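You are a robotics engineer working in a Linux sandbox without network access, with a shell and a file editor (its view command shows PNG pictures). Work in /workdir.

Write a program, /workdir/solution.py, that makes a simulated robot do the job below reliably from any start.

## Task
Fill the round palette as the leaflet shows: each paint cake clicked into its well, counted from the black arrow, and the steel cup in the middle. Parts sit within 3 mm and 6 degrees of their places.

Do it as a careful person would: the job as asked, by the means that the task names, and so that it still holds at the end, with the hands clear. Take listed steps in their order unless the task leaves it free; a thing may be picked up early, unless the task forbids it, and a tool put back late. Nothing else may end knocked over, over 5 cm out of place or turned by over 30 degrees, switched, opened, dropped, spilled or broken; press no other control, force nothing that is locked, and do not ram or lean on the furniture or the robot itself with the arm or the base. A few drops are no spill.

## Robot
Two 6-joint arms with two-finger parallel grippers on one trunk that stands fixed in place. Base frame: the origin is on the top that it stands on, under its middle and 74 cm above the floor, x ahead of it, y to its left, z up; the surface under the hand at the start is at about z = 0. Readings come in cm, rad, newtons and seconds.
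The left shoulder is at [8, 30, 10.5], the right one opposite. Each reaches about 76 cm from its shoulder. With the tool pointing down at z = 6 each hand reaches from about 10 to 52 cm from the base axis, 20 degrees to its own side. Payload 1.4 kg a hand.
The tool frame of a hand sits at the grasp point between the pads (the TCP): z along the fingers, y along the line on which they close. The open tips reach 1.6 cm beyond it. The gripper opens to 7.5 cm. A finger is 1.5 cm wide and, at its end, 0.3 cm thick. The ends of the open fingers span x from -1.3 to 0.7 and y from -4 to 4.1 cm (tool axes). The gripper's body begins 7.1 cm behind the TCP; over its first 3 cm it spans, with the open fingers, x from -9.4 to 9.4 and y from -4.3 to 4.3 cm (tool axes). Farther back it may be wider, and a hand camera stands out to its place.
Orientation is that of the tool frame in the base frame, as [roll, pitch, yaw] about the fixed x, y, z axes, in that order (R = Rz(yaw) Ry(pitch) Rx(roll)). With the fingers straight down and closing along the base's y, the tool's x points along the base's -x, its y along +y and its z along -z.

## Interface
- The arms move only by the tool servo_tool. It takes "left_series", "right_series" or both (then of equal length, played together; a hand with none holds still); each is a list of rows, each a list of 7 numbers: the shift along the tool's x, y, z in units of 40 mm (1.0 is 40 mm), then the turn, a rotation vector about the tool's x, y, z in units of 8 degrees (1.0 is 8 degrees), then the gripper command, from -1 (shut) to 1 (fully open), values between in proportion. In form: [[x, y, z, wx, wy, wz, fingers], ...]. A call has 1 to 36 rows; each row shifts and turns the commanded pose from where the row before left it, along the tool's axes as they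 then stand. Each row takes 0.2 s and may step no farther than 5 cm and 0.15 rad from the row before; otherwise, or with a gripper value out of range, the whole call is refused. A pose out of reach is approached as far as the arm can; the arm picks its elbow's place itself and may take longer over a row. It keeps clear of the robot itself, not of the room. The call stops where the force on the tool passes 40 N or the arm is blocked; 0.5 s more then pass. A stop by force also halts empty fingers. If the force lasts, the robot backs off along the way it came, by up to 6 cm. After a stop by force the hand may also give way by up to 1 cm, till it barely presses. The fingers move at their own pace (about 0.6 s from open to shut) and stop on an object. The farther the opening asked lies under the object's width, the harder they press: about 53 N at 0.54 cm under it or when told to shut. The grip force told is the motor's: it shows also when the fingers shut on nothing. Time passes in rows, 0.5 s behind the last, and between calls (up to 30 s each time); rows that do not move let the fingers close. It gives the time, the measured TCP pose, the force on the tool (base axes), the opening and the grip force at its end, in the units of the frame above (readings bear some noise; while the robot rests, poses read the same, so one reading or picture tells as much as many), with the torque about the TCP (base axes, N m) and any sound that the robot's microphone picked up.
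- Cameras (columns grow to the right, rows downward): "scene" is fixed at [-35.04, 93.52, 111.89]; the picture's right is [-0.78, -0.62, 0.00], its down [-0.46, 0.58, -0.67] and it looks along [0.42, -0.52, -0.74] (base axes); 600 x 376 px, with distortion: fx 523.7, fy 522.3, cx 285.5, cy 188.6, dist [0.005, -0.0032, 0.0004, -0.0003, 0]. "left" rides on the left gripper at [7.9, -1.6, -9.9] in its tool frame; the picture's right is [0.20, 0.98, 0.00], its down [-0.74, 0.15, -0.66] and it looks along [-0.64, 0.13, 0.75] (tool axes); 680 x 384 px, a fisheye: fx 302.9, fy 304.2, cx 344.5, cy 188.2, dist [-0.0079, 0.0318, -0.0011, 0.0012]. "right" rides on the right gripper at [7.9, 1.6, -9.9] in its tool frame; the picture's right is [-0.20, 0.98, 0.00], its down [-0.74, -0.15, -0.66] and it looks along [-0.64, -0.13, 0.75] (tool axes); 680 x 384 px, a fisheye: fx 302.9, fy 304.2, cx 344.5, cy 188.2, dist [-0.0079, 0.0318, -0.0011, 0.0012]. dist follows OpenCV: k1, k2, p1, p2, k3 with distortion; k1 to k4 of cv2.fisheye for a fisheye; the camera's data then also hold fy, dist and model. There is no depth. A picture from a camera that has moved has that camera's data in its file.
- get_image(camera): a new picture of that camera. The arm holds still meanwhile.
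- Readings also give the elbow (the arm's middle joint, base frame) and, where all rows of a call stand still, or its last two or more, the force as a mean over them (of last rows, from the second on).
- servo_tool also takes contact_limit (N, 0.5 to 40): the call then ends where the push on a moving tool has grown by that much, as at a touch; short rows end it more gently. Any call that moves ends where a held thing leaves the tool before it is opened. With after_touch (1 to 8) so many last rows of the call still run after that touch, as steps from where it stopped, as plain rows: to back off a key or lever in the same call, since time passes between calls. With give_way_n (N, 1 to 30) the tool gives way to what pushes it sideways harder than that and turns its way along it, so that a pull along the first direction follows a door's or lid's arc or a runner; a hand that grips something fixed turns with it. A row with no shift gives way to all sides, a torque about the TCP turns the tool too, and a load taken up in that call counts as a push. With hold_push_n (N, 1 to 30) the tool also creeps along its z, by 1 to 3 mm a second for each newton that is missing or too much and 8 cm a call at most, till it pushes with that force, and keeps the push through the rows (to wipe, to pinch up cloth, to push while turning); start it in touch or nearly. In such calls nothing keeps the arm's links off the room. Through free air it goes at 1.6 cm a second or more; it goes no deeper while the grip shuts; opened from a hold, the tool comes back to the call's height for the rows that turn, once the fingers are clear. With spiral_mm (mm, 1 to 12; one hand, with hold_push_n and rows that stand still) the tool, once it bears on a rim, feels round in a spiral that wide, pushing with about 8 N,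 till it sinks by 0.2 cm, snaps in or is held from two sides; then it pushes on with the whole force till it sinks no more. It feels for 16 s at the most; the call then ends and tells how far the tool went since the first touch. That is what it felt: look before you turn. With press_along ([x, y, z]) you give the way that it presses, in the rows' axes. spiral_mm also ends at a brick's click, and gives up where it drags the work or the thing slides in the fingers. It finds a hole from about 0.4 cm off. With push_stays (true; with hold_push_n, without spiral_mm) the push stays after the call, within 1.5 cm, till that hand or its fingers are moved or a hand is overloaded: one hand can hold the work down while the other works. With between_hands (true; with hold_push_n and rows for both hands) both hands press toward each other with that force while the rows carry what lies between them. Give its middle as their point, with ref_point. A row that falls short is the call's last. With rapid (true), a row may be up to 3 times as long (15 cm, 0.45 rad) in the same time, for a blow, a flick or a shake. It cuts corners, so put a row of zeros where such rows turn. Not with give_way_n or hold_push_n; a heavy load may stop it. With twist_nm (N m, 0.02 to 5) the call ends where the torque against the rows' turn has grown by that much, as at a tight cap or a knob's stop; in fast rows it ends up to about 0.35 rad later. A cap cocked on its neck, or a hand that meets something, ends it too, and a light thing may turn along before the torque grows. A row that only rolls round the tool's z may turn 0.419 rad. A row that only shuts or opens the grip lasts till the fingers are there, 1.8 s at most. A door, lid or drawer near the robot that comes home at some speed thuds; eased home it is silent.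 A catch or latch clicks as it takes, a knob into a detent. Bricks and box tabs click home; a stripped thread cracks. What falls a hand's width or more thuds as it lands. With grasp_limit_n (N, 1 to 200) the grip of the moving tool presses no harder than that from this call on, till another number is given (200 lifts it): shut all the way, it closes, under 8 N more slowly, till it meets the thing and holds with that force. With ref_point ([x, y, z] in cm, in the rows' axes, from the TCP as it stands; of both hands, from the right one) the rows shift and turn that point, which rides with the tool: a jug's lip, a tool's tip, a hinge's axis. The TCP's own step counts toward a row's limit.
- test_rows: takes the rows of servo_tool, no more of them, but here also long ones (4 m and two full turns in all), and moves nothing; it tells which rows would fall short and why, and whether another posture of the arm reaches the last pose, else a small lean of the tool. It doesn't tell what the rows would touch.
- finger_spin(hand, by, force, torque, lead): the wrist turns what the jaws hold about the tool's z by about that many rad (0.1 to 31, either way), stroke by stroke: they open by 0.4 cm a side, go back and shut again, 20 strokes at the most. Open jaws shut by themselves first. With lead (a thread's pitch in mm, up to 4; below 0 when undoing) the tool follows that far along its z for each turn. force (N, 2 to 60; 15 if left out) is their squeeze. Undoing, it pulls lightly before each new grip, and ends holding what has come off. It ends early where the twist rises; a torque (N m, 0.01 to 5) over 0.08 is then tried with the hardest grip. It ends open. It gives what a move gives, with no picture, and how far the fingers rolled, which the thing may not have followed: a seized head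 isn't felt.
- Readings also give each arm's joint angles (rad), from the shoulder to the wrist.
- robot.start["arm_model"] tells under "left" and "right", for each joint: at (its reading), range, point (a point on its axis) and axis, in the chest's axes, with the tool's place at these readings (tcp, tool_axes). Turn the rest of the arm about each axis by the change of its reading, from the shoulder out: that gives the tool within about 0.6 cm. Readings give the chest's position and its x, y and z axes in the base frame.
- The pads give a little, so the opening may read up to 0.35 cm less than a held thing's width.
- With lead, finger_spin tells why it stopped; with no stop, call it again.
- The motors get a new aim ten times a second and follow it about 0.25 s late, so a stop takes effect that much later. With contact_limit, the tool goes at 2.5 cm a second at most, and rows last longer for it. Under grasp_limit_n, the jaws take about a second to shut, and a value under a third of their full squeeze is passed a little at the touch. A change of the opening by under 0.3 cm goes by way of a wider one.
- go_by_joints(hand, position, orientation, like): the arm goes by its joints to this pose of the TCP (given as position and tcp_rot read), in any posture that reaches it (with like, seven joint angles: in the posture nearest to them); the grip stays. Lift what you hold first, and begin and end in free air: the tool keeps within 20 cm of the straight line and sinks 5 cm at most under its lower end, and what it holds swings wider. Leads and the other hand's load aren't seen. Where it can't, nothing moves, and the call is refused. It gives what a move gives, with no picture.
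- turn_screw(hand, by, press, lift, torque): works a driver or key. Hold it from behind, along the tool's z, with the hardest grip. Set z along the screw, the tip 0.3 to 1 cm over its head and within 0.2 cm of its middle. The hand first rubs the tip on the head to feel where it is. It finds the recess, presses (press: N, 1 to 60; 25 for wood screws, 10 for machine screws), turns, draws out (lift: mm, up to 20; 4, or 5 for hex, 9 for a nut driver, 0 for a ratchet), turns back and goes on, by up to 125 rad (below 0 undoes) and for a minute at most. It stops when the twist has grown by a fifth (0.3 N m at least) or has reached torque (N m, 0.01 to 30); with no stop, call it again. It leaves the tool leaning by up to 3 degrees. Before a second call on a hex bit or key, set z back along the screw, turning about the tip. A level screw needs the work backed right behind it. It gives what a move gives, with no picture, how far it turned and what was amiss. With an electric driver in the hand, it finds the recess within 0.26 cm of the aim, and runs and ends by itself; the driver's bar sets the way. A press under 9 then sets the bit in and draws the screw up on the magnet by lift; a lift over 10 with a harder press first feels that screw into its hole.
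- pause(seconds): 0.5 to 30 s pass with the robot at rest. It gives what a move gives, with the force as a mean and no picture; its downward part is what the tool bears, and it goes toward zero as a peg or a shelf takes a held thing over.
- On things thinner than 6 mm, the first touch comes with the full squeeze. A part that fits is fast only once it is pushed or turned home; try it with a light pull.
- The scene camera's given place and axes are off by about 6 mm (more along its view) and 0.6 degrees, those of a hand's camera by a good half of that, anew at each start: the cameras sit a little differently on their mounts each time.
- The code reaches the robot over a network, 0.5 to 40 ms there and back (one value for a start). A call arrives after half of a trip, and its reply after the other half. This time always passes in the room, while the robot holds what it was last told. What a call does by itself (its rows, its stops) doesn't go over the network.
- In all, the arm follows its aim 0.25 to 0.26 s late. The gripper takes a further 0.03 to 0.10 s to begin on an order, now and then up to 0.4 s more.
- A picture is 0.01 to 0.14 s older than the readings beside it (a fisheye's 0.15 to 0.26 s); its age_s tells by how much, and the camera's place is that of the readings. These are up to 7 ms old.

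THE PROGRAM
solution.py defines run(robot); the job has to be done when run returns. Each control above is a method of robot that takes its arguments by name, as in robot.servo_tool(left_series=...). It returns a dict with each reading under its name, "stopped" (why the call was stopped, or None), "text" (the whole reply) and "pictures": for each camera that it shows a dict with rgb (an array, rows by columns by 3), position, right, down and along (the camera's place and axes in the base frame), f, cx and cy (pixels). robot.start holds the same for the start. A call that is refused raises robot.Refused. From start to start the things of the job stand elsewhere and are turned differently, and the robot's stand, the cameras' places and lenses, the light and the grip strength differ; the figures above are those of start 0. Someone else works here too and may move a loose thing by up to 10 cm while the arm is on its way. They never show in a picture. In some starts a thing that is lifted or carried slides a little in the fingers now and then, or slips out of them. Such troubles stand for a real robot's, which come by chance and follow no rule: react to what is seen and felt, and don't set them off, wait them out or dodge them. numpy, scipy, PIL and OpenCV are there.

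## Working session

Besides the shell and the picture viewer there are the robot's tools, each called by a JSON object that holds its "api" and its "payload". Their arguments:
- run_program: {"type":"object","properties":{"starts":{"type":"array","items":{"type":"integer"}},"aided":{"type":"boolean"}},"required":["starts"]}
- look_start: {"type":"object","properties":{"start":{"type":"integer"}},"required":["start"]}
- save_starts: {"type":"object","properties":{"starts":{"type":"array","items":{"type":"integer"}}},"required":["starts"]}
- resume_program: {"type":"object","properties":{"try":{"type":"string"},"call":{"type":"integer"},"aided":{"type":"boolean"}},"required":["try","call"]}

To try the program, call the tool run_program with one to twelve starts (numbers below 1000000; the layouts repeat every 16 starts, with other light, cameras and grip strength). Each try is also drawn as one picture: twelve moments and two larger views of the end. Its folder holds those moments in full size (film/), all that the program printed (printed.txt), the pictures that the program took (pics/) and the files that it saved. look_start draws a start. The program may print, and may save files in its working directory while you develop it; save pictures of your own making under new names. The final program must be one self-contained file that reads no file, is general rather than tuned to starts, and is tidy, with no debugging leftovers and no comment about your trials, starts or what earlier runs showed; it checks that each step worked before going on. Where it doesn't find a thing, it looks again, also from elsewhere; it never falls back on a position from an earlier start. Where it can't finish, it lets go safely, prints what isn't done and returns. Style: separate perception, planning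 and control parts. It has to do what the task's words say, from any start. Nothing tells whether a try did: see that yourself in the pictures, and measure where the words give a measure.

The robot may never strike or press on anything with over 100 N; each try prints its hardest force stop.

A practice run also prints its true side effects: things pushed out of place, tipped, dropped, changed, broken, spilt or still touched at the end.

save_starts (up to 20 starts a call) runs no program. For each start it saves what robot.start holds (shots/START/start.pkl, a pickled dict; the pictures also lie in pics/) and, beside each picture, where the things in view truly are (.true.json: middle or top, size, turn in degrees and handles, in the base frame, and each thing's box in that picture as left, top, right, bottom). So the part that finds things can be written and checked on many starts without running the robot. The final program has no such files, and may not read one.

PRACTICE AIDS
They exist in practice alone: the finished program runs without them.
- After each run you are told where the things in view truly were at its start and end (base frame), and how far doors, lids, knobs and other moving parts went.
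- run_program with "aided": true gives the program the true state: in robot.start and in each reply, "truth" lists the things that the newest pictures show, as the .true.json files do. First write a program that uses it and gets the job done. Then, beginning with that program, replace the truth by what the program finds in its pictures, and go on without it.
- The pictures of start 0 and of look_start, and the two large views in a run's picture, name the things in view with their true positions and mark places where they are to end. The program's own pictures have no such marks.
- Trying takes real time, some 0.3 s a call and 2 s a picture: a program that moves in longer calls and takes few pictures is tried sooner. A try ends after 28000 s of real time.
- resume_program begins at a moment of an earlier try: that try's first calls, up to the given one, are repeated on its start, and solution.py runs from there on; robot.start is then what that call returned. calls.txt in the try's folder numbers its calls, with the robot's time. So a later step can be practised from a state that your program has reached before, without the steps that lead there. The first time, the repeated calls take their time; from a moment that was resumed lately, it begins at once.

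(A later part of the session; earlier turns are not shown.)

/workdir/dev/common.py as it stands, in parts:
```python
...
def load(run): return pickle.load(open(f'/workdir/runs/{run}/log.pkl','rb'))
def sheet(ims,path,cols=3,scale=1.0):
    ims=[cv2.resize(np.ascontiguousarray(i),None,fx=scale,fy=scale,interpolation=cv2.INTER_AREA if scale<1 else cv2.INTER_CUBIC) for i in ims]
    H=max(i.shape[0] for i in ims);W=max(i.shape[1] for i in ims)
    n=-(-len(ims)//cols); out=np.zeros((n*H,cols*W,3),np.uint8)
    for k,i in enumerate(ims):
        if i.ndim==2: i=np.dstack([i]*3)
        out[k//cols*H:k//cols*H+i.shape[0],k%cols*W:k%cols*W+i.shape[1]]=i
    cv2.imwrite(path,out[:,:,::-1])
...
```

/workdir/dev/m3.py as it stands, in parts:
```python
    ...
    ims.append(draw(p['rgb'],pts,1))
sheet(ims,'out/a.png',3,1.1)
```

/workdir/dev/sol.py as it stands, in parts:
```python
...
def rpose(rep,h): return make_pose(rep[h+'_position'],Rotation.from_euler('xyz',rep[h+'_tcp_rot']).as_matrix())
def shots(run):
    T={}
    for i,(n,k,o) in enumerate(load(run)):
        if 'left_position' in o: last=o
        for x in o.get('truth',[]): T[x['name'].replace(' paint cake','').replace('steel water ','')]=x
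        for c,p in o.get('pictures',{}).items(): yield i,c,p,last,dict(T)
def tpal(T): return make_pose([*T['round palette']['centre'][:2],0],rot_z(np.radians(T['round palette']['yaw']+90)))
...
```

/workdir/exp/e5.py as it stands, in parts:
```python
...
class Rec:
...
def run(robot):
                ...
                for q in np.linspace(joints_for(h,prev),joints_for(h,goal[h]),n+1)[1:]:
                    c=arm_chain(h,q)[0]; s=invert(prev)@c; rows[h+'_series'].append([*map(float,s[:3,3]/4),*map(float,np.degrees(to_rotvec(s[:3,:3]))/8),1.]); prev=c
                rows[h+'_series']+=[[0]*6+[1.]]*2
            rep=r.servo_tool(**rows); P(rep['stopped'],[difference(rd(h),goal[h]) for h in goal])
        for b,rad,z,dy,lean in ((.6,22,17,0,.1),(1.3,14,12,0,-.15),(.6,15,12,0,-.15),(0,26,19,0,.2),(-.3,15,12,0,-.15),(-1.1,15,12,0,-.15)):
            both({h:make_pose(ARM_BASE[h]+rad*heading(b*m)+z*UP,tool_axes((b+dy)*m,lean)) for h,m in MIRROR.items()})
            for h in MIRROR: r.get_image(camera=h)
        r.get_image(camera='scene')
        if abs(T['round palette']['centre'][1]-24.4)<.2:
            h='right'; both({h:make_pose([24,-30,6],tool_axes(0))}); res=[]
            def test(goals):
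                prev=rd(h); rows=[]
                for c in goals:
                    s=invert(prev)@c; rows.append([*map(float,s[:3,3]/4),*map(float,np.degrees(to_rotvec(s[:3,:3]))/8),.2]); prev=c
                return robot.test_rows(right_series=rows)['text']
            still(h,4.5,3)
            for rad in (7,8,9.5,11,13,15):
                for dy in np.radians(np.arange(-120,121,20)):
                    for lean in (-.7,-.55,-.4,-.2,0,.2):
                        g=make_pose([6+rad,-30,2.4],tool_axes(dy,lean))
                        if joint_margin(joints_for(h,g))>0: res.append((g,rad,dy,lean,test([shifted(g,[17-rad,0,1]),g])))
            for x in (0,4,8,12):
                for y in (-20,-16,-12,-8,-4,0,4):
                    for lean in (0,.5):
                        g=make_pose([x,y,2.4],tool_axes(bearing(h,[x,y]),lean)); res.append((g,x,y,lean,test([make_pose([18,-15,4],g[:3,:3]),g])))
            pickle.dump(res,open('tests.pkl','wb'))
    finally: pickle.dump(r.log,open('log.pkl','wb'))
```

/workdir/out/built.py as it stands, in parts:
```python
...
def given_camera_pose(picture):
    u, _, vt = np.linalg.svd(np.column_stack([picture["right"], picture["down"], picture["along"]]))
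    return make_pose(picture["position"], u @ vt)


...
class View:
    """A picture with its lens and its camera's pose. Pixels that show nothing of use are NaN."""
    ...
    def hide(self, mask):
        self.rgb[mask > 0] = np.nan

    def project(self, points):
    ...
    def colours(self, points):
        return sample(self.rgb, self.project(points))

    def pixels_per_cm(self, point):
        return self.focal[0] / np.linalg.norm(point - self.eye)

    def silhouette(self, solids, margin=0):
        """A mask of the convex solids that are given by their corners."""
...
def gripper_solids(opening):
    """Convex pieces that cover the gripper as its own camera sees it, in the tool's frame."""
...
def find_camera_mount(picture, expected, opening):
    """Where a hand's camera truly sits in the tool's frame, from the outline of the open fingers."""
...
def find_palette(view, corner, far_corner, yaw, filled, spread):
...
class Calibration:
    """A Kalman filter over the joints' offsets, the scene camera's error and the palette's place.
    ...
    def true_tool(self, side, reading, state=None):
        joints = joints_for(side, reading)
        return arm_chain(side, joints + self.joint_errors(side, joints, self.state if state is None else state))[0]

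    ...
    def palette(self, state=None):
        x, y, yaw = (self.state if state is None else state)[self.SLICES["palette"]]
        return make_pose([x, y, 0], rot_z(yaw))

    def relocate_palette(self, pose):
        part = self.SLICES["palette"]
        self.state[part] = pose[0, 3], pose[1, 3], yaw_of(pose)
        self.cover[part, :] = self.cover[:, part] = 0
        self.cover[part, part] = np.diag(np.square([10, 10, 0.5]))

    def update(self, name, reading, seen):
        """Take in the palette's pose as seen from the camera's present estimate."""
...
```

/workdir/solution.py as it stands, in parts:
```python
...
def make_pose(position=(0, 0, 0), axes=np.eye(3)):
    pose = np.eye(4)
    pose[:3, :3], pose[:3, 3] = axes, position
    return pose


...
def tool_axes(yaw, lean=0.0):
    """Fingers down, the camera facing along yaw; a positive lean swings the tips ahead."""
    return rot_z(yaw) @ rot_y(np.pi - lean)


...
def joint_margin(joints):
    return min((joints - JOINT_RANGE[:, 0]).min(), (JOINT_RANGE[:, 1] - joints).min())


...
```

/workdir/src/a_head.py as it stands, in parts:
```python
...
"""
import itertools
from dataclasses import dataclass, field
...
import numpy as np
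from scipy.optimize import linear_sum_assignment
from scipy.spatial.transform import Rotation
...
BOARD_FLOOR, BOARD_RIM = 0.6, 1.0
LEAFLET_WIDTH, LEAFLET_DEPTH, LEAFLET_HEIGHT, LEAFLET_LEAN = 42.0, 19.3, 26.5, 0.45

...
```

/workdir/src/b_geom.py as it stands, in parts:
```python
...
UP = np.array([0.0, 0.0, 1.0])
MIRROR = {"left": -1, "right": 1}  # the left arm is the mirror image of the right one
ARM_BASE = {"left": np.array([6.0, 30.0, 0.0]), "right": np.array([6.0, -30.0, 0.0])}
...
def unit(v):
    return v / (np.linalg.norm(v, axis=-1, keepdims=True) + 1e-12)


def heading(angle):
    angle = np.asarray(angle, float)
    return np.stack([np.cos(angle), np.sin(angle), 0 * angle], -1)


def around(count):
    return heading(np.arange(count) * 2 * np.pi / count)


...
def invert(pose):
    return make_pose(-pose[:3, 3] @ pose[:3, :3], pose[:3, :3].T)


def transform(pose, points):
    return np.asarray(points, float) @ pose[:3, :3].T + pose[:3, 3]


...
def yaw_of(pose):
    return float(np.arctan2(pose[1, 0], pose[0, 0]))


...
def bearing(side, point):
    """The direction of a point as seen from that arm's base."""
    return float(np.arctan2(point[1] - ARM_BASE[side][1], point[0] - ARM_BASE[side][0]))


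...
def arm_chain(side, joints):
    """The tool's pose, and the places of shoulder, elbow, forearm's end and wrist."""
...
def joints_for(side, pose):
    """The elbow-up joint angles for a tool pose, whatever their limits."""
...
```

```bash
cd /workdir && cat > dev/m4.py <<'E'
from sol import *
import re,collections
res=pickle.load(open('runs/007_start0/tests.pkl','rb'))
print(collections.Counter(re.sub(r'[-\d.]+','#',r[4]) for r in res))
print([r[4] for r in res if 'body' in r[4]][:2])
A=res[:-56]
for rad in (7,8,9.5,11,13,15):
    print('r',rad,' | '.join(f'{lean:5}: '+''.join(next(('.' if 'every' in r[4] else 'B' if 'body' in r[4] else 'x' for r in A if r[1]==rad and r[3]==lean and abs(r[2]-dy)<.01),' ') for dy in np.radians(np.arange(-120,121,20))) for lean in (-.7,-.55,-.4,-.2,0,.2)))
for lean in (0,.5): print([''.join('.' if 'every' in r[4] else 'B' for r in res[-56:] if r[1]==x and r[3]==lean) for x in (0,4,8,12)])
ims=[p['rgb'] for i,c,p,rep,T in shots('007_start9') if i>0 and c!='scene']
sheet(ims,'out/a.png',3,.95)
E
python dev/m4.py
```

```text
Counter({'every row is in reach': 223, "right hand would fall short: row # (row #: the arm would meet the robot's body; short by # cm and # rad; no clear posture reaches the last pose from here; it does with the tool turned by [#, #, #] rad about the base axes)": 190, "right hand would fall short: row # (row #: the arm would meet the robot's body; short by # cm and # rad; no clear posture reaches the last pose from here)": 78, "right hand would fall short: row #, # (row #: the arm would meet the robot's body; short by # cm and # rad; no clear posture reaches the last pose from here)": 13, "right hand would fall short: row #, # (row #: the arm would meet the robot's body; short by # cm and # rad; no clear posture reaches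 the last pose from here; it does with the tool turned by [#, #, #] rad about the base axes)": 12, "right hand would fall short: row #, # (row #: the arm would meet the robot's body; short by # cm and # rad; another posture of the arm reaches the last pose)": 7, "right hand would fall short: row # (row #: the arm would meet the robot's body; short by # cm and # rad; another posture of the arm reaches the last pose)": 1})
["right hand would fall short: row 2 (row 2: the arm would meet the robot's body; short by 6.3 cm and 0.0 rad; no clear posture reaches the last pose from here)", "right hand would fall short: row 2 (row 2: the arm would meet the robot's body; short by 6.9 cm and 0.0 rad; no clear posture reaches the last pose from here)"]
r 7  -0.7: BBB...BBBBBBB | -0.55: BBB..BBBBBBBB |  -0.4: BBBB.BBBBBBBB |  -0.2: BBBBBBBBBBBBB |     0: BBBBBBBBBBBBB |   0.2: BBBBBBBBBBBBB
r 8  -0.7: BB....BBBBBBB | -0.55: BBB...BBBBBBB |  -0.4: BBB..BBBBBBBB |  -0.2: BBBB.BBBBBBBB |     0: BBBBBBBBBBBBB |   0.2: BBBBBBBBBBBBB
r 9.5  -0.7: BB.......B.BB | -0.55: BB....BBBB.BB |  -0.4: BBB...BBBBBBB |  -0.2: BBB..BBBB.BBB |     0: BBBB.BBBBBBBB |   0.2: BBBBBBBBBBBBB
r 11  -0.7: B...........B | -0.55: B...........B |  -0.4: B.....BBB...B |  -0.2: BB....BBB...B |     0: BBB..BBBB..BB |   0.2: BBBB.BBBBBBBB
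r 13  -0.7: ............B | -0.55: B...........B |  -0.4: B...........B |  -0.2: ......BB..... |     0: ......BB....B |   0.2: .....BBBB...B
r 15  -0.7: ............. | -0.55: ............. |  -0.4: ............. |  -0.2: ............. |     0: ......BB..... |   0.2: ......BB.....
['BBBBBBB', 'BBBBBBB', 'BB..BB.', 'BB.....']
['BBBBBBB', 'BBBBBBB', 'BBBBBBB', 'BBBBBBB']
```

View /workdir/out/a.png

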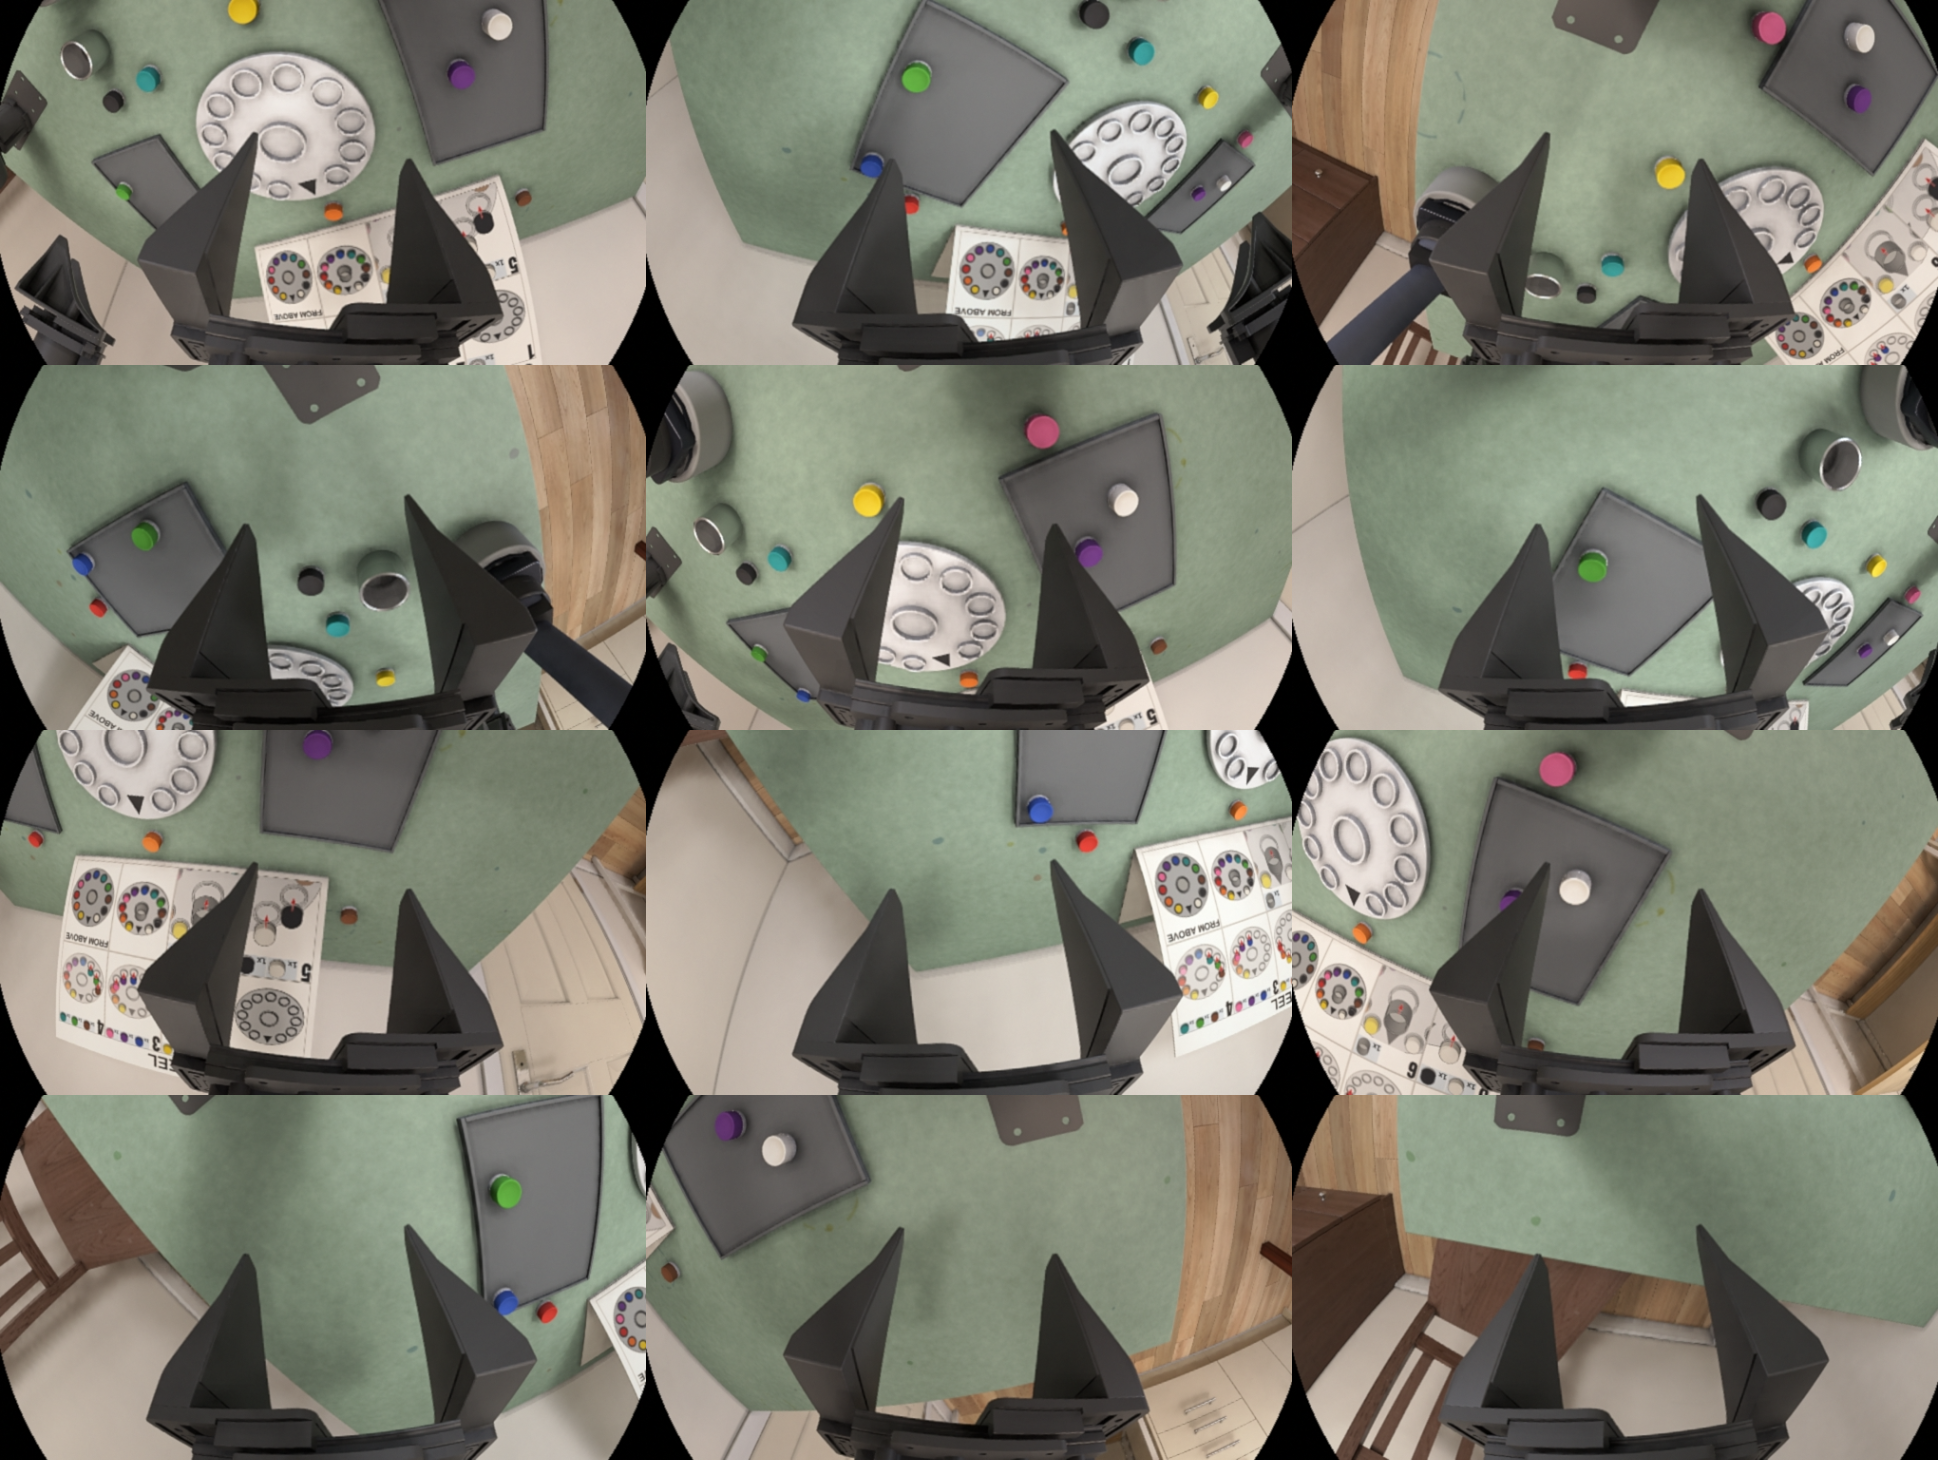

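```bash
cd /workdir && cat >> src/b_geom.py <<'E'
# Bodies are arrays (n, 4) of spheres: middle and radius.

def spheres_between(start, end, count):
    return np.linspace(start, end, count)


def moved_spheres(pose, spheres):
    return np.c_[transform(pose, spheres[:, :3]), spheres[:, 3]]


@functools.lru_cache
def hand_spheres(side, opening):
    finger = np.vstack([spheres_between((0.5, 0.15, 1.4, 0.2), (0.5, 0.35, -1.5, 0.4), 4),
                        spheres_between((-0.2, 0.15, 1.4, 0.2), (-2.4, 0.35, -1.5, 0.4), 5),
                        [(0.3, 0.7, -3.3, 0.8), (-3.7, 0.7, -3.6, 0.8)],
                        spheres_between((-0.1, 1.1, -5.8, 1.2), (-8.4, 1.1, -6.8, 1.1), 5)]) + [0, opening / 2, 0, 0]
    rail = [(x, y, -8.4, 1.5) for x in (-2.4, -6.4) for y in (-3.2, 0, 3.2)]
    body = spheres_between((-4.4, 0, -11, 3.1), (-4.4, 0, -17, 3.1), 3)
    camera = spheres_between((0, 0, -13.5, 0.9), (8.7, 1.7 * MIRROR[side], -10.8, 1.7), 4)
    return np.vstack([finger, finger * [1, -1, 1, 1], rail, body, camera])


def arm_spheres(side, tool, opening):
    """The arm as two bodies: from its base to the forearm, and the wrist with the hand."""
    _, (shoulder, elbow, forearm, wrist) = arm_chain(side, joints_for(side, tool))
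    across = np.cross(UP, heading(bearing(side, wrist)))
    ahead, raised = np.cross(unit(wrist - forearm), across), np.cross(unit(forearm - elbow), across)
    links = np.vstack([spheres_between([*ARM_BASE[side] + 2.5 * UP, 3.6], [*shoulder, 3.8], 3),
                       spheres_between([*shoulder, 3.3], [*elbow, 4.3], 8)[1:],
                       spheres_between([*elbow + 0.2 * (forearm - elbow) + 4.7 * raised, 4.3], [*forearm, 3.2], 6)])
    hand = np.vstack([[*forearm, 4.0], [*wrist + 5.5 * ahead, 3.5], moved_spheres(tool, hand_spheres(side, round(opening, 1)))])
    return links, hand


MAST = np.vstack([(0, 0, 1.5, 4.8), (0, 0, 6, 3.8), spheres_between((-0.7, 0, 10, 2.2), (-14, 0, 62, 2.2), 18)])


def gaps(spheres, others):
    """For each sphere, its distance from the nearest of the others."""
    return (cdist(spheres[:, :3], others[:, :3]) - others[:, 3]).min(1) - spheres[:, 3]


E
sed -i 's/^import itertools/import functools\nimport itertools/; s/^from scipy.optimize import linear_sum_assignment/from scipy.spatial.distance import cdist/; s/26.5, 0.45/26.5, np.pi \/ 6/' src/a_head.py
cat >> dev/sol.py <<'E'
def calibrated(run):
    """all views of a run with the poses of the final calibration"""
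    S=list(shots(run)); cal=Calibration(given_camera_pose([p for i,c,p,rep,T in S if c=='scene'][0]))
    for i,c,p,rep,T in S:
        if i==0 and c!='scene': cal.mounts[c]=find_camera_mount(p,invert(rpose(rep,c))@given_camera_pose(p),7.5).pose
    cal.relocate_palette(tpal(S[2][4]))
    def mk(c,p,rep):
        rd=None if c=='scene' else rpose(rep,c); v=View(p,cal.camera(c,rd)); v.rd=rd; v.rep=rep; v.raw=p['rgb']
        if rd is not None: v.tool=cal.true_tool(c,rd); v.hide(v.silhouette([transform(v.tool,s) for s in gripper_solids(rep[c+'_grip_width'])],2))
        return v
    for i,c,p,rep,T in S[:16]:
        v=mk(c,p,rep); k=cal.palette(); r=find_palette(v,k[:2,3]-6,k[:2,3]+6,yaw_of(k),[],[2,2,.7,.05,.05,.1])
        if r and r[0].seen>300 and r[0].support>(.35 if c=='scene' else .55): cal.update(c,v.rd,r[0].pose)
    return cal,[(i,c,mk(c,p,rep),T) for i,c,p,rep,T in S]
E
cat > dev/m4.py <<'E'
from sol import *
ims=[]
for s in (5,7,11):
    cal,V=calibrated(f'007_start{s}'); print(cal.sightings,cal.palette()[:2,3],V[-1][3]['round palette']['centre'])
    for i,c,v,T in V:
        if c!='scene': continue
        im=cv2.resize(v.raw,None,fx=1.6,fy=1.6)
        sp=np.vstack([MAST]+[np.vstack(arm_spheres(h,cal.true_tool(h,rpose(v.rep,h)),7.5)) for h in MIRROR])
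        for x in sp: cv2.circle(im,tuple((v.project(x[:3])*1.6).astype(int).tolist()),int(x[3]*1.6*v.pixels_per_cm(x[:3])),(255,0,0),1)
        ims.append(im)
sheet(ims,'out/a.png',2,1)
res=pickle.load(open('runs/007_start0/tests.pkl','rb'))
for R in (res[:-56],res[-56:]):
  G=[]
  for g,a,b,l,t in R:
    links,hand=arm_spheres('right',g,4.5); G.append(gaps(hand,np.vstack([links[:8],MAST])).min())
  G=np.array(G); ok=np.array(['every' in r[4] for r in R]); b=np.arange(-3,7,.5)
  print(b); print(np.histogram(G[ok],b)[0]); print(np.histogram(G[~ok],b)[0])
E
python dev/m4.py
```

```text
{'left': 1, 'right': 3, 'scene': 1} [31.38 -4.98] [31.8, -4.8, 1.0]
{'left': 0, 'right': 5, 'scene': 2} [ 32.71 -15.74] [31.5, -16.0, 1.0]
{'left': 3, 'right': 1, 'scene': 2} [30.42 -0.74] [30.4, -0.7, 1.0]
[-3.  -2.5 -2.  -1.5 -1.  -0.5  0.   0.5  1.   1.5  2.   2.5  3.   3.5  4.   4.5  5.   5.5  6.   6.5]
[ 0  0  0  0  0  3  3 19 22 20 21 25 22 20 11 20 11  7  7]
[20 18 32 28 41 33 25 12 10  1  0  0  0  0  0  0  0  0  0]
[-3.  -2.5 -2.  -1.5 -1.  -0.5  0.   0.5  1.   1.5  2.   2.5  3.   3.5  4.   4.5  5.   5.5  6.   6.5]
[0 0 0 0 0 0 0 0 1 1 1 0 1 0 1 1 1 1 0]
[7 4 1 3 4 3 5 1 2 1 1 0 1 2 0 1 0 0 0]
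```

View /workdir/out/a.png

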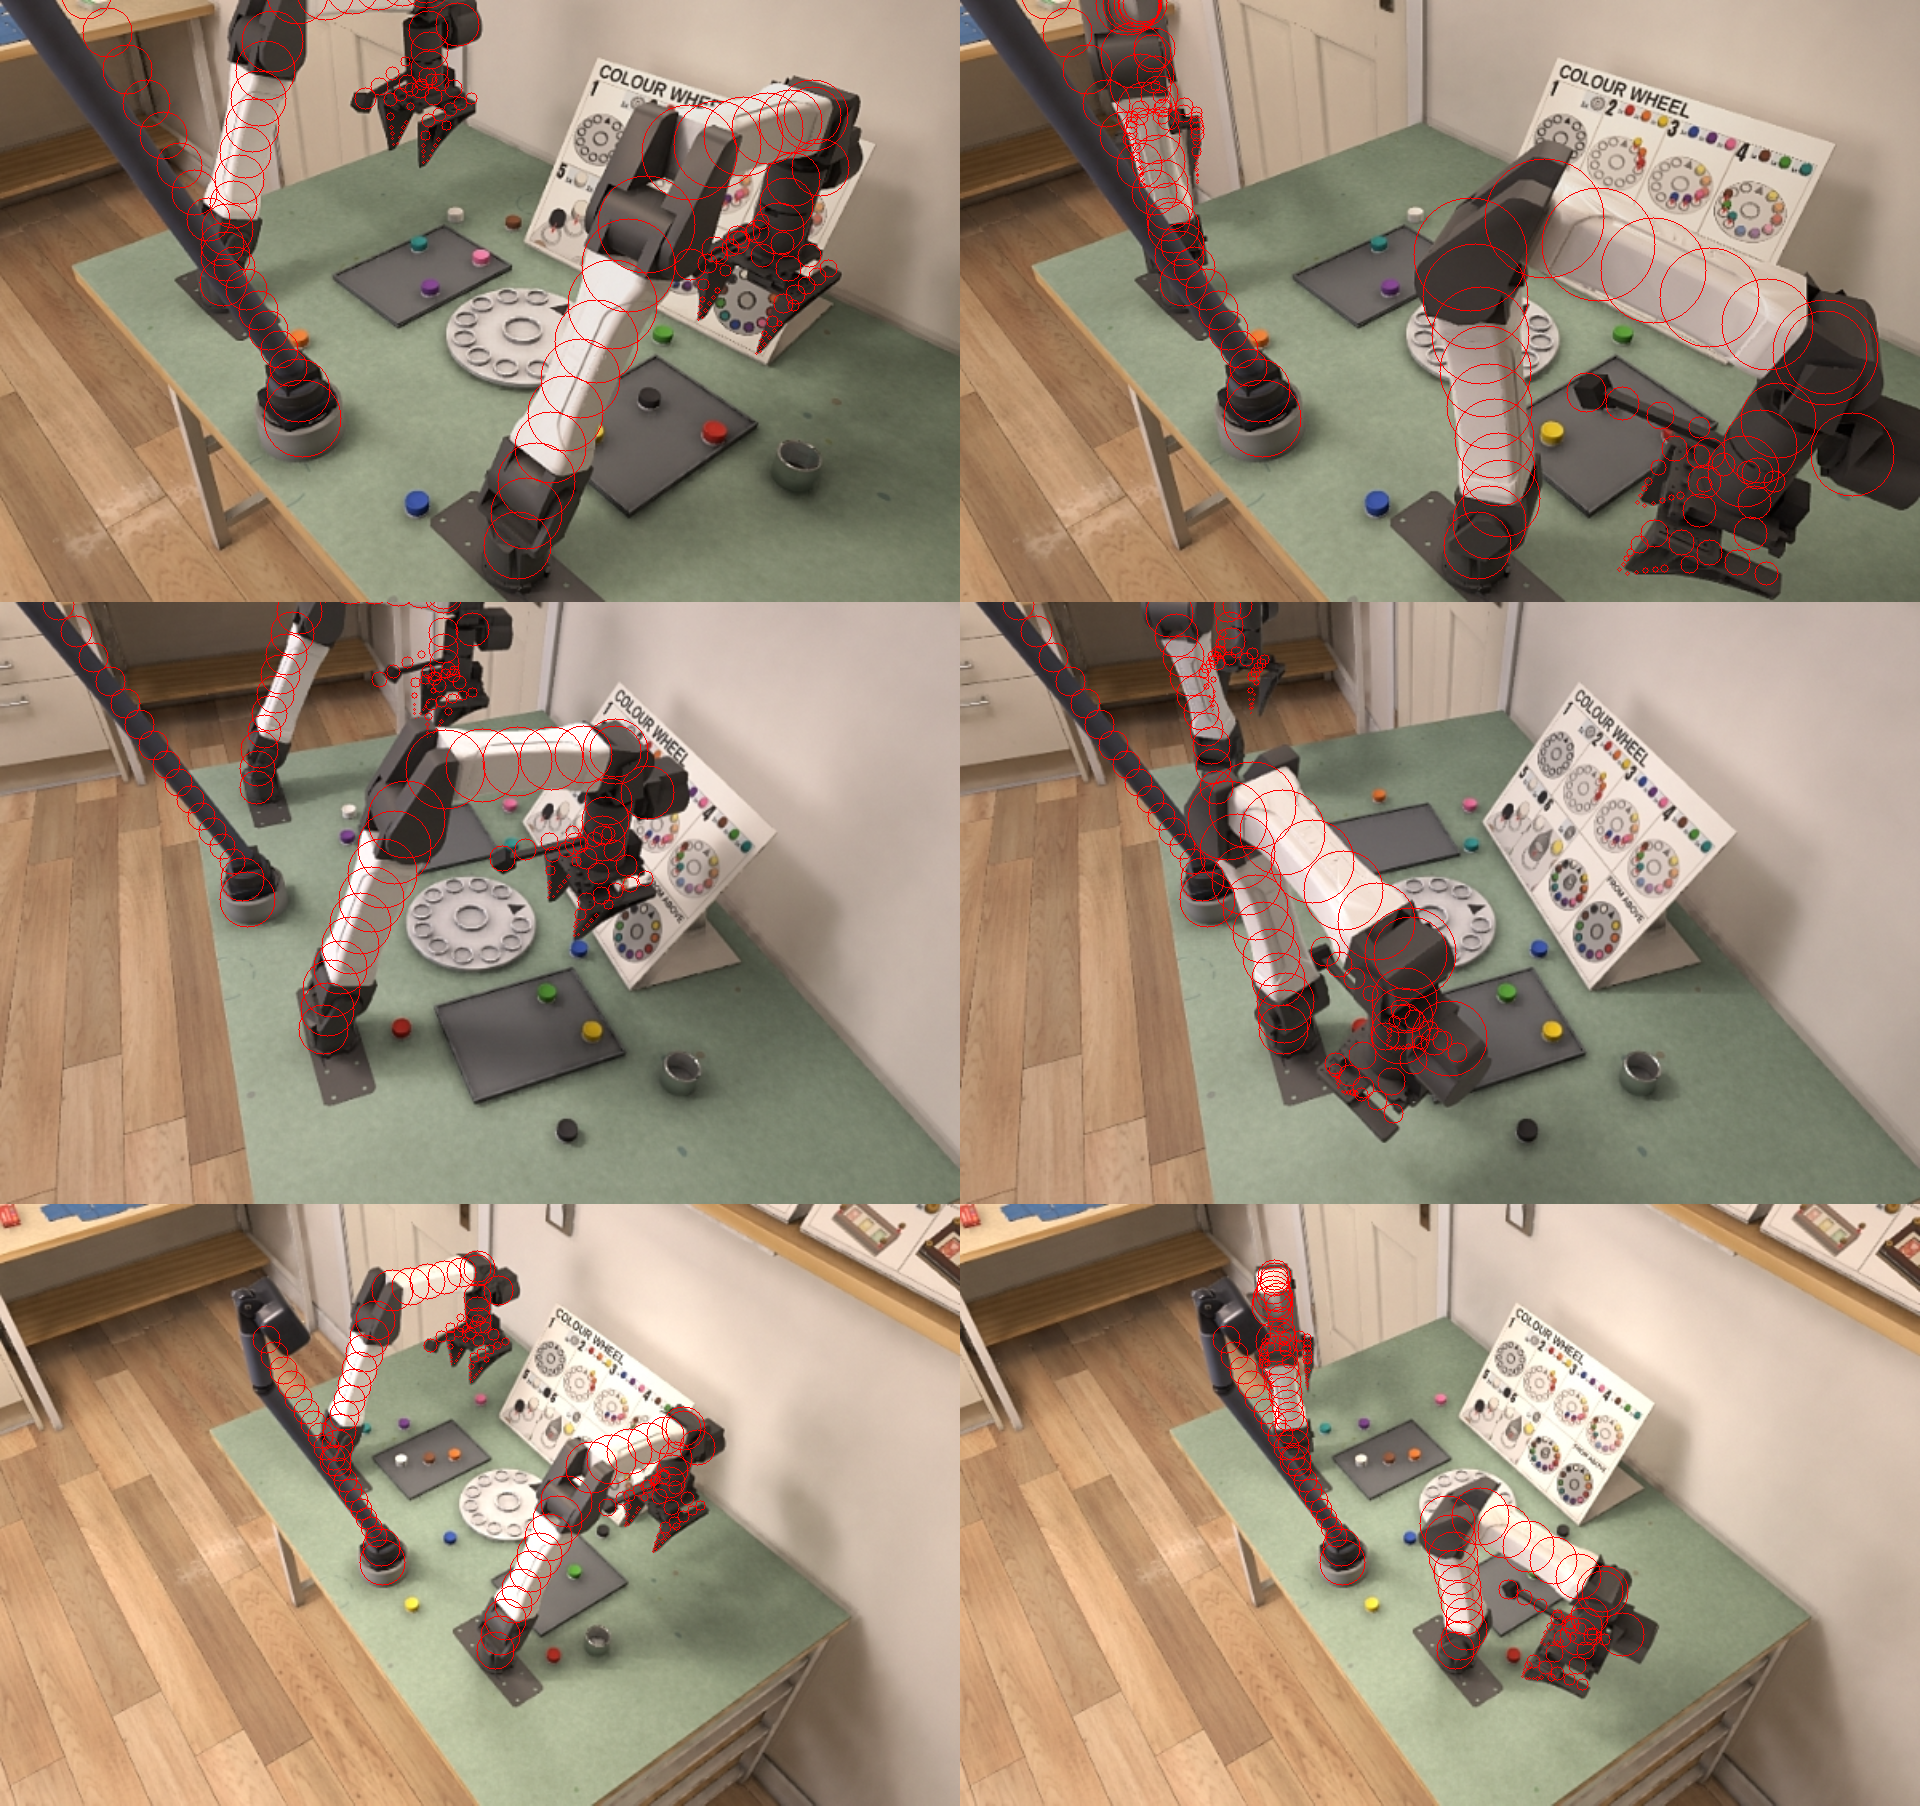

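```bash
cd /workdir && python - <<'E'
s=open('exp/e5.py').read()
s=s.replace("if abs(T['round palette']['centre'][1]-24.4)<.2:","if 1:")
a=s.index("            for rad in (7,8"); b=s.index("            pickle.dump(res")
s=s[:a]+'''            rng=np.random.default_rng(0)
            while len(res)<500:
                x,y=rng.uniform(-4,15),rng.uniform(-20,8); lean=rng.uniform(-.6,.5); g=make_pose([x,y,rng.choice([2.4,8.3])],tool_axes(bearing(h,[x,y])+rng.uniform(-2.2,2.2),lean))
                links,hand=arm_spheres(h,g,4.5)
                if joint_margin(joints_for(h,g))>0.05 and gaps(hand,links[:8]).min()>2 and -1<gaps(np.vstack([hand,links]),MAST).min()<7: res.append((g,x,y,lean,test([make_pose([20,-20,4],g[:3,:3]),g])))
'''+s[b:]
open('exp/e6.py','w').write(s)
E
cat src/*.py exp/e6.py > solution.py
```

```text
(no output)
```

{"api": "run_program", "payload": {"starts": [15], "aided": true}}

```text
start 15: the program ran to its end; ended at 23 s after 521 calls; force stops 0; side effects: none; picture: runs/008_start15/film.png
truly, at the start (base frame, cm): round palette middle [31.5, 14.0, 1.0], turned -90.0 degrees; steel water cup middle [50.4, -18.7, 1.8], turned -32.0 degrees; yellow paint cake middle [8.3, 3.3, 0.9], turned 55.0 degrees; orange paint cake middle [45.7, 45.8, 0.9], turned -145.0 degrees; red paint cake middle [8.3, 8.4, 0.9], turned 3.0 degrees; pink paint cake middle [46.1, 21.5, 0.9], turned -166.0 degrees; purple paint cake middle [14.1, 9.7, 0.9], turned 99.0 degrees; blue paint cake middle [8.0, -7.9, 0.9], turned -105.0 degrees; teal paint cake middle [44.9, 9.4, 0.9], turned 179.0 degrees; green paint cake middle [27.3, -13.3, 1.5], turned -13.0 degrees; brown paint cake middle [24.2, 35.1, 1.5], turned -128.0 degrees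; black paint cake middle [45.3, -3.6, 0.9], turned 124.0 degrees; white paint cake middle [29.9, 35.5, 1.5], turned -143.0 degrees; first cake board middle [29.7, 34.9, 0.5], turned -87.0 degrees; colour wheel leaflet middle [59.7, 15.2, 13.3], turned -89.0 degrees; second cake board middle [31.5, -8.0, 0.5], turned -90.0 degrees
truly, at the end (base frame, cm): round palette middle [31.5, 14.0, 1.0], turned -90.0 degrees; steel water cup middle [50.4, -18.7, 1.8], turned -32.0 degrees; yellow paint cake middle [8.3, 3.3, 0.9], turned 55.0 degrees; orange paint cake middle [45.7, 45.8, 0.9], turned -145.0 degrees; red paint cake middle [8.3, 8.4, 0.9], turned 3.0 degrees; pink paint cake middle [46.1, 21.5, 0.9], turned -166.0 degrees; purple paint cake middle [14.1, 9.7, 0.9], turned 99.0 degrees; blue paint cake middle [8.0, -7.9, 0.9], turned -105.0 degrees; teal paint cake middle [44.9, 9.4, 0.9], turned 179.0 degrees; green paint cake middle [27.3, -13.3, 1.5], turned -13.0 degrees; brown paint cake middle [24.2, 35.1, 1.5], turned -128.0 degrees; black paint cake middle [45.3, -3.6, 0.9], turned 124.0 degrees; white paint cake middle [29.9, 35.5, 1.5], turned -143.0 degrees; first cake board middle [29.7, 34.9, 0.5], turned -87.0 degrees; second cake board middle [31.5, -8.0, 0.5], turned -90.0 degrees
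```

```bash
cd /workdir && sed -i 's/\[\*wrist + 5.5 \* ahead, 3.5\]/[*wrist + 6 * ahead, 4.0]/' src/b_geom.py && cat > dev/m4.py <<'E'
from sol import *
from scipy.optimize import minimize
res=pickle.load(open('runs/008_start15/tests.pkl','rb'))
res=[r for r in res if 'every' in r[4] or 'no clear' in r[4]]
ok=np.array(['every' in r[4] for r in res]); print(len(ok),ok.sum())
B=np.array([np.vstack(arm_spheres('right',r[0],4.5)) for r in res]); F=B.reshape(-1,4)
def mast(x): return np.vstack([(0,0,x[0],x[1]),spheres_between((x[2],0,7,x[3]),(x[4],0,40,x[5]),10)])
def G(x): return gaps(F,mast(x)).reshape(len(B),-1).min(1)
def loss(x): return np.log1p(np.exp(-np.where(ok,1,-1)*(G(x)-.5)*2)).mean()
s=minimize(loss,[1.5,5,0,4,-8,4],method='Powell',options=dict(maxfev=1200)); print(s.x,s.fun)
g=G(s.x); b=np.arange(-3,7,.5); print(b); print(np.histogram(g[ok],b)[0]); print(np.histogram(g[~ok],b)[0])
k=gaps(F,mast(s.x)).reshape(len(B),-1).argmin(1)
for i in np.where((g>1.5)&~ok|(g<-.5)&ok)[0]: print(ok[i],round(g[i],1),k[i],B[i,k[i]])
E
python dev/m4.py
```

```text
371 238
[  5.77   4.61  -3.45   5.09 -12.37   3.5 ] 0.38109973548786147
[-3.  -2.5 -2.  -1.5 -1.  -0.5  0.   0.5  1.   1.5  2.   2.5  3.   3.5  4.   4.5  5.   5.5  6.   6.5]
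[ 0  1  0  2  4  4 11 16 19 18 24 18 23 23 11 18 17 16  7]
[ 5  5  7 23 20 17 20  8  0  0  1  3  2  0  0  3  1  0  0]
True -0.7 62 [ 0.11 -3.34 12.54  1.7 ]
True -0.7 17 [-4.07 -5.98 26.64  4.  ]
False 2.7 17 [ 6.04 -5.67 13.53  4.  ]
False 3.1 17 [ 3.07 -8.09 15.58  4.  ]
True -2.5 62 [-3.97 -4.03  9.92  1.7 ]
False 4.9 17 [ 2.96 -9.56 19.16  4.  ]
True -0.9 34 [2.98 2.21 7.06 0.2 ]
True -0.6 33 [-1.88 -4.61 12.07  1.1 ]
False 3.0 17 [-0.35 -9.76 19.14  4.  ]
False 5.1 62 [  0.39 -10.71  11.07   1.7 ]
True -1.3 29 [-3.19 -4.04 14.01  1.2 ]
True -1.2 27 [-2.68 -4.09 11.57  0.8 ]
False 4.9 29 [  2.37 -10.31   7.19   1.2 ]
False 3.4 17 [ -1.98 -11.07  17.84   4.  ]
False 5.0 17 [ 4.91 -8.54 17.1   4.  ]
False 2.1 17 [ -3.82 -10.35  17.12   4.  ]
False 2.9 17 [ 2.27 -7.99 17.67  4.  ]
```

```bash
cd /workdir && cat > dev/m4.py <<'E'
from sol import *
from scipy.optimize import minimize
res=pickle.load(open('runs/008_start15/tests.pkl','rb'))
res=[r for r in res if 'every' in r[4] or 'no clear' in r[4]]
ok=np.array(['every' in r[4] for r in res]); print(len(ok),ok.sum())
B=np.array([np.vstack(arm_spheres('right',r[0],4.5)) for r in res]); F=B.reshape(-1,4)
def mast(x): return np.vstack([(0,0,1.5,4.8),(0,0,x[0],x[1]),spheres_between((x[2],0,10,x[3]),(x[4],0,40,x[5]),10)])
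def G(x): return gaps(F,mast(x)).reshape(len(B),-1).min(1)
def loss(x): return (1/(1+np.exp(np.where(ok,1,-1)*(G(x)-.5)*3))).mean()
s=minimize(loss,[6,4.5,-2,3.3,-12,3.3],method='Nelder-Mead',options=dict(maxfev=600)); print(s.x,s.fun)
g=G(s.x); b=np.arange(-3,7,.5); print(b); print(np.histogram(g[ok],b)[0]); print(np.histogram(g[~ok],b)[0])
k=gaps(F,mast(s.x)).reshape(len(B),-1).argmin(1)
w=np.array([gaps(b[-4:],b[16:18]).min() for b in B]); w2=np.array([gaps(b[18:-7],b[16:18]).min() for b in B])
for i in np.where((g>1.5)&~ok)[0]: print(ok[i],round(g[i],1),k[i],joints_for('right',res[i][0]),w[i],w2[i])
print(np.sort(w[ok])[:10],np.sort(w2[ok])[:10]); print(np.array(sorted([joints_for('right',r[0])[4:] for r,o in zip(res,ok) if o],key=lambda q:-q[1])[:10]).T)
E
python dev/m4.py
```

```text
371 238
[  5.75   4.56  -1.69   3.08 -12.58   2.27] 0.13159067839583335
[-3.  -2.5 -2.  -1.5 -1.  -0.5  0.   0.5  1.   1.5  2.   2.5  3.   3.5  4.   4.5  5.   5.5  6.   6.5]
[ 0  0  0  0  1  8  9 22 16 17 21 19 19 28 17 16 14 15  9]
[ 2  3 11 30 24 22 21  7  0  2  0  1  3  1  1  1  2  1  0]
False 2.0 17 [ 2.01 -0.17  2.51  1.05  1.8  -0.75] 5.288341613680467 3.116346754805475
False 2.8 17 [ 1.57 -0.07  2.48  1.04  1.9  -0.77] 5.256235804293214 3.1044857655447675
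False 3.3 17 [ 1.7  -0.26  2.58  0.97  1.89 -1.13] 4.45442287854206 3.04540343218477
False 5.3 17 [ 1.72 -0.44  2.56  1.05  1.49 -1.94] 1.8997701886631648 3.074549372576177
False 3.8 17 [ 1.87 -0.4   2.53  1.08  1.75  1.94] 1.8798148822797178 3.071813604446591
False 5.7 62 [ 1.26 -0.49  2.57  1.08  1.79  1.67] 2.8285823872282134 3.292603257899339
False 4.9 29 [ 1.22 -0.12  2.6   0.87  1.02  1.19] 4.313600428294642 3.0665537635491287
False 4.4 17 [ 1.97 -0.41  2.59  1.03  1.69 -1.02] 4.743489252387832 3.025844483520917
False 5.2 17 [ 1.62 -0.36  2.6   0.93  1.31  1.45] 3.569026978756025 3.26845920701256
False 3.5 17 [ 2.03 -0.31  2.55  1.02  1.73 -0.91] 4.98716844421415 3.040961290553259
False 1.7 17 [ 1.91 -0.11  2.54  1.05  1.93 -0.77] 5.259112315937289 3.105505200237774
False 3.4 17 [ 1.74 -0.31  2.53  1.01  1.69 -0.91] 4.98299496016074 3.0404053027681535
[1.65 1.68 1.71 1.83 2.04 2.19 2.35 2.37 2.46 2.47] [3.03 3.03 3.03 3.03 3.03 3.03 3.03 3.03 3.03 3.03]
[[1.9  1.73 1.97 1.63 1.51 1.27 1.41 1.82 2.04 1.59]
 [2.01 2.   1.99 1.96 1.9  1.86 1.81 1.81 1.78 1.78]]
```

```bash
cd /workdir && python - <<'E'
import sys; sys.path.insert(0,'dev')
from sol import *
for f in ('007_start0','008_start15'):
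    res=pickle.load(open(f'runs/{f}/tests.pkl','rb')); ok=np.array(['every' in r[4] for r in res]); Q=np.array([joints_for('right',r[0]) for r in res])
    b=np.arange(2.2,3,.05); print(b); print(np.histogram(Q[ok,2],b)[0]); print(np.histogram(Q[~ok,2],b)[0])
    if f[2]=='8':
        for r,q in zip(res,Q):
            l,h=arm_spheres('right',r[0],4.5); g=gaps(h,l[:8])
            if q[2]>2.52 and gaps(h,MAST).min()>4: print(q,round(g.min(),1),g.argmin(),r[0][:3,3],r[4][:20],r[4][68:110])
E
```

```text
[2.2  2.25 2.3  2.35 2.4  2.45 2.5  2.55 2.6  2.65 2.7  2.75 2.8  2.85 2.9  2.95]
[ 8 20 18 11 20 24 34 33 18 12  1  0  0  0  0]
[ 2  1  8 10 16 18 15 31 44 69 55 20  0  0  0]
[2.2  2.25 2.3  2.35 2.4  2.45 2.5  2.55 2.6  2.65 2.7  2.75 2.8  2.85 2.9  2.95]
[18  9 21  7  9  3  5  1  1  0  0  0  0  0  0]
[23 18 15 15 15 14 14  7  0  0  0  0  0  0  0]
[ 1.51 -0.4   2.54  0.84  1.88  1.06] 7.0 29 [  8.36 -12.59   2.4 ] right hand would fal  robot's body; short by 5.4 cm and 0.279 r
[ 1.34 -0.42  2.54  1.05  1.72  1.76] 4.5 37 [  7.8  -14.57   2.4 ] right hand would fal bot's body; short by 3.6 cm and 0.0 rad; a
[ 1.29 -0.33  2.53  0.53  1.36 -0.44] 4.2 46 [10.84 -7.45  2.4 ] every row is in reac 
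[ 0.92 -0.25  2.55  0.82  1.26  1.64] 7.6 37 [ 9.9  -9.68  2.4 ] every row is in reac 
[ 2.07 -0.42  2.55  0.92  1.62  0.52] 3.4 46 [ -1.69 -18.6    2.4 ] right hand would fal bot's body; short by 16.5 cm and 0.0 rad; 
[ 1.72 -0.44  2.56  1.05  1.49 -1.94] 3.6 39 [  6.44 -14.03   2.4 ] right hand would fal is at the shoulder); short by 3.4 cm and 0
[ 1.11 -0.31  2.61  0.83  1.21  1.61] 6.2 37 [  4.5 -10.7   2.4] every row is in reac 
[ 2.09 -0.37  2.53  0.98  1.57 -0.72] 3.0 46 [  2.27 -17.5    2.4 ] right hand would fal bot's body; short by 12.7 cm and 0.0 rad; 
[ 1.26 -0.49  2.57  1.08  1.79  1.67] 3.3 34 [  9.61 -16.63   2.4 ] right hand would fal bot's body; short by 3.3 cm and 0.0 rad; n
[ 1.28 -0.4   2.53  0.9   1.26 -1.23] 6.5 13 [  9.76 -13.49   2.4 ] every row is in reac 
[ 1.33 -0.3   2.53  0.93  1.4   1.45] 6.7 34 [  3.06 -12.44   2.4 ] every row is in reac 
[ 1.22 -0.12  2.6   0.87  1.02  1.19] 6.2 34 [ -0.98 -13.58   2.4 ] right hand would fal bot's body; short by 11.4 cm and 0.0 rad; 
[ 1.97 -0.41  2.59  1.03  1.69 -1.02] 2.8 13 [  6.9  -17.59   2.4 ] right hand would fal bot's body; short by 9.0 cm and 0.0 rad; n
[ 1.62 -0.36  2.6   0.93  1.31  1.45] 5.1 37 [ -3.27 -16.     2.4 ] right hand would fal bot's body; short by 13.7 cm and 0.0 rad; 
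[ 2.34 -0.05  2.54  0.95  2.07 -1.  ] 6.1 36 [  5.58 -13.47   2.4 ] right hand would fal  robot's body; short by 3.3 cm and 0.855 r
[ 2.03 -0.31  2.55  1.02  1.73 -0.91] 3.4 13 [  6.27 -17.12   2.4 ] right hand would fal bot's body; short by 10.3 cm and 0.0 rad; 
```

```bash
cd /workdir && python - <<'E'
s=open('src/b_geom.py').read()
s=s.replace("""    links = np.vstack([spheres_between([*ARM_BASE[side] + 2.5 * UP, 3.6], [*shoulder, 3.8], 3),
""","""    links = np.vstack([spheres_between((0, -7.5, 0, 4), (0, 7.5, 0, 4), 4) + [*ARM_BASE[side], 0],
                       spheres_between([*ARM_BASE[side] + 2.5 * UP, 3.6], [*shoulder, 3.8], 3),
""")
s=s.replace("(0, 0, 6, 3.8), spheres_between((-0.7, 0, 10, 2.2), (-14, 0, 62, 2.2), 18)])","(0, 0, 5.7, 4.6), spheres_between((-1.7, 0, 10, 3.1), (-17, 0, 52, 2.3), 15)])")
open('src/b_geom.py','w').write(s)
E
cat > dev/cache.py <<'E'
from sol import *
import glob
for run in sorted(glob.glob('/workdir/runs/00[78]_*')):
    run=run.split('/')[-1]; cal,V=calibrated(run); T=V[-1][3]
    for i,c,v,_ in V: v.rgb=v.rgb.astype(np.float16); v.rep={k:x for k,x in v.rep.items() if k not in('pictures','truth')}
    pickle.dump((cal,[(i,c,v) for i,c,v,_ in V],T),open(f'/workdir/out/{run}.pkl','wb'))
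E
python dev/cache.py; cat >> dev/sol.py <<'E'
def surveys():
    for f in sorted(glob.glob('/workdir/out/00[78]_*.pkl')):
        cal,V,T=pickle.load(open(f,'rb'))
        for i,c,v in V: v.rgb=v.rgb.astype(np.float32)
        yield f.split('start')[-1][:-4],cal,V,T
def crop(v,p,half=5,size=120):
    c=v.project(p); k=size/2/(half*v.pixels_per_cm(np.array(p)))
    return cv2.warpAffine(np.clip(np.nan_to_num(v.rgb),0,255).astype(np.uint8),np.array([[k,0,size/2-k*c[0]],[0,k,size/2-k*c[1]]]),(size,size),flags=cv2.INTER_CUBIC)
E
cat > dev/m4.py <<'E'
from sol import *
ims=[]
for s,cal,V,T in surveys():
    for n,m in (('cup',8),('black',4),('white',4)):
        p=np.array(T[n]['centre']); L=[crop(v,p,5 if n=='cup' else 4) for i,c,v in V[::-1] if np.isfinite(v.colours(p+2*around(6))).all() and np.linalg.norm(v.eye-p)<(200 if c=='scene' else 50)][:m]
        ims+=L+[np.zeros((120,120,3),np.uint8)]*(m-len(L))
sheet(ims,'out/a.png',16,1)
E
python dev/m4.py
```

```text
(no output)
```

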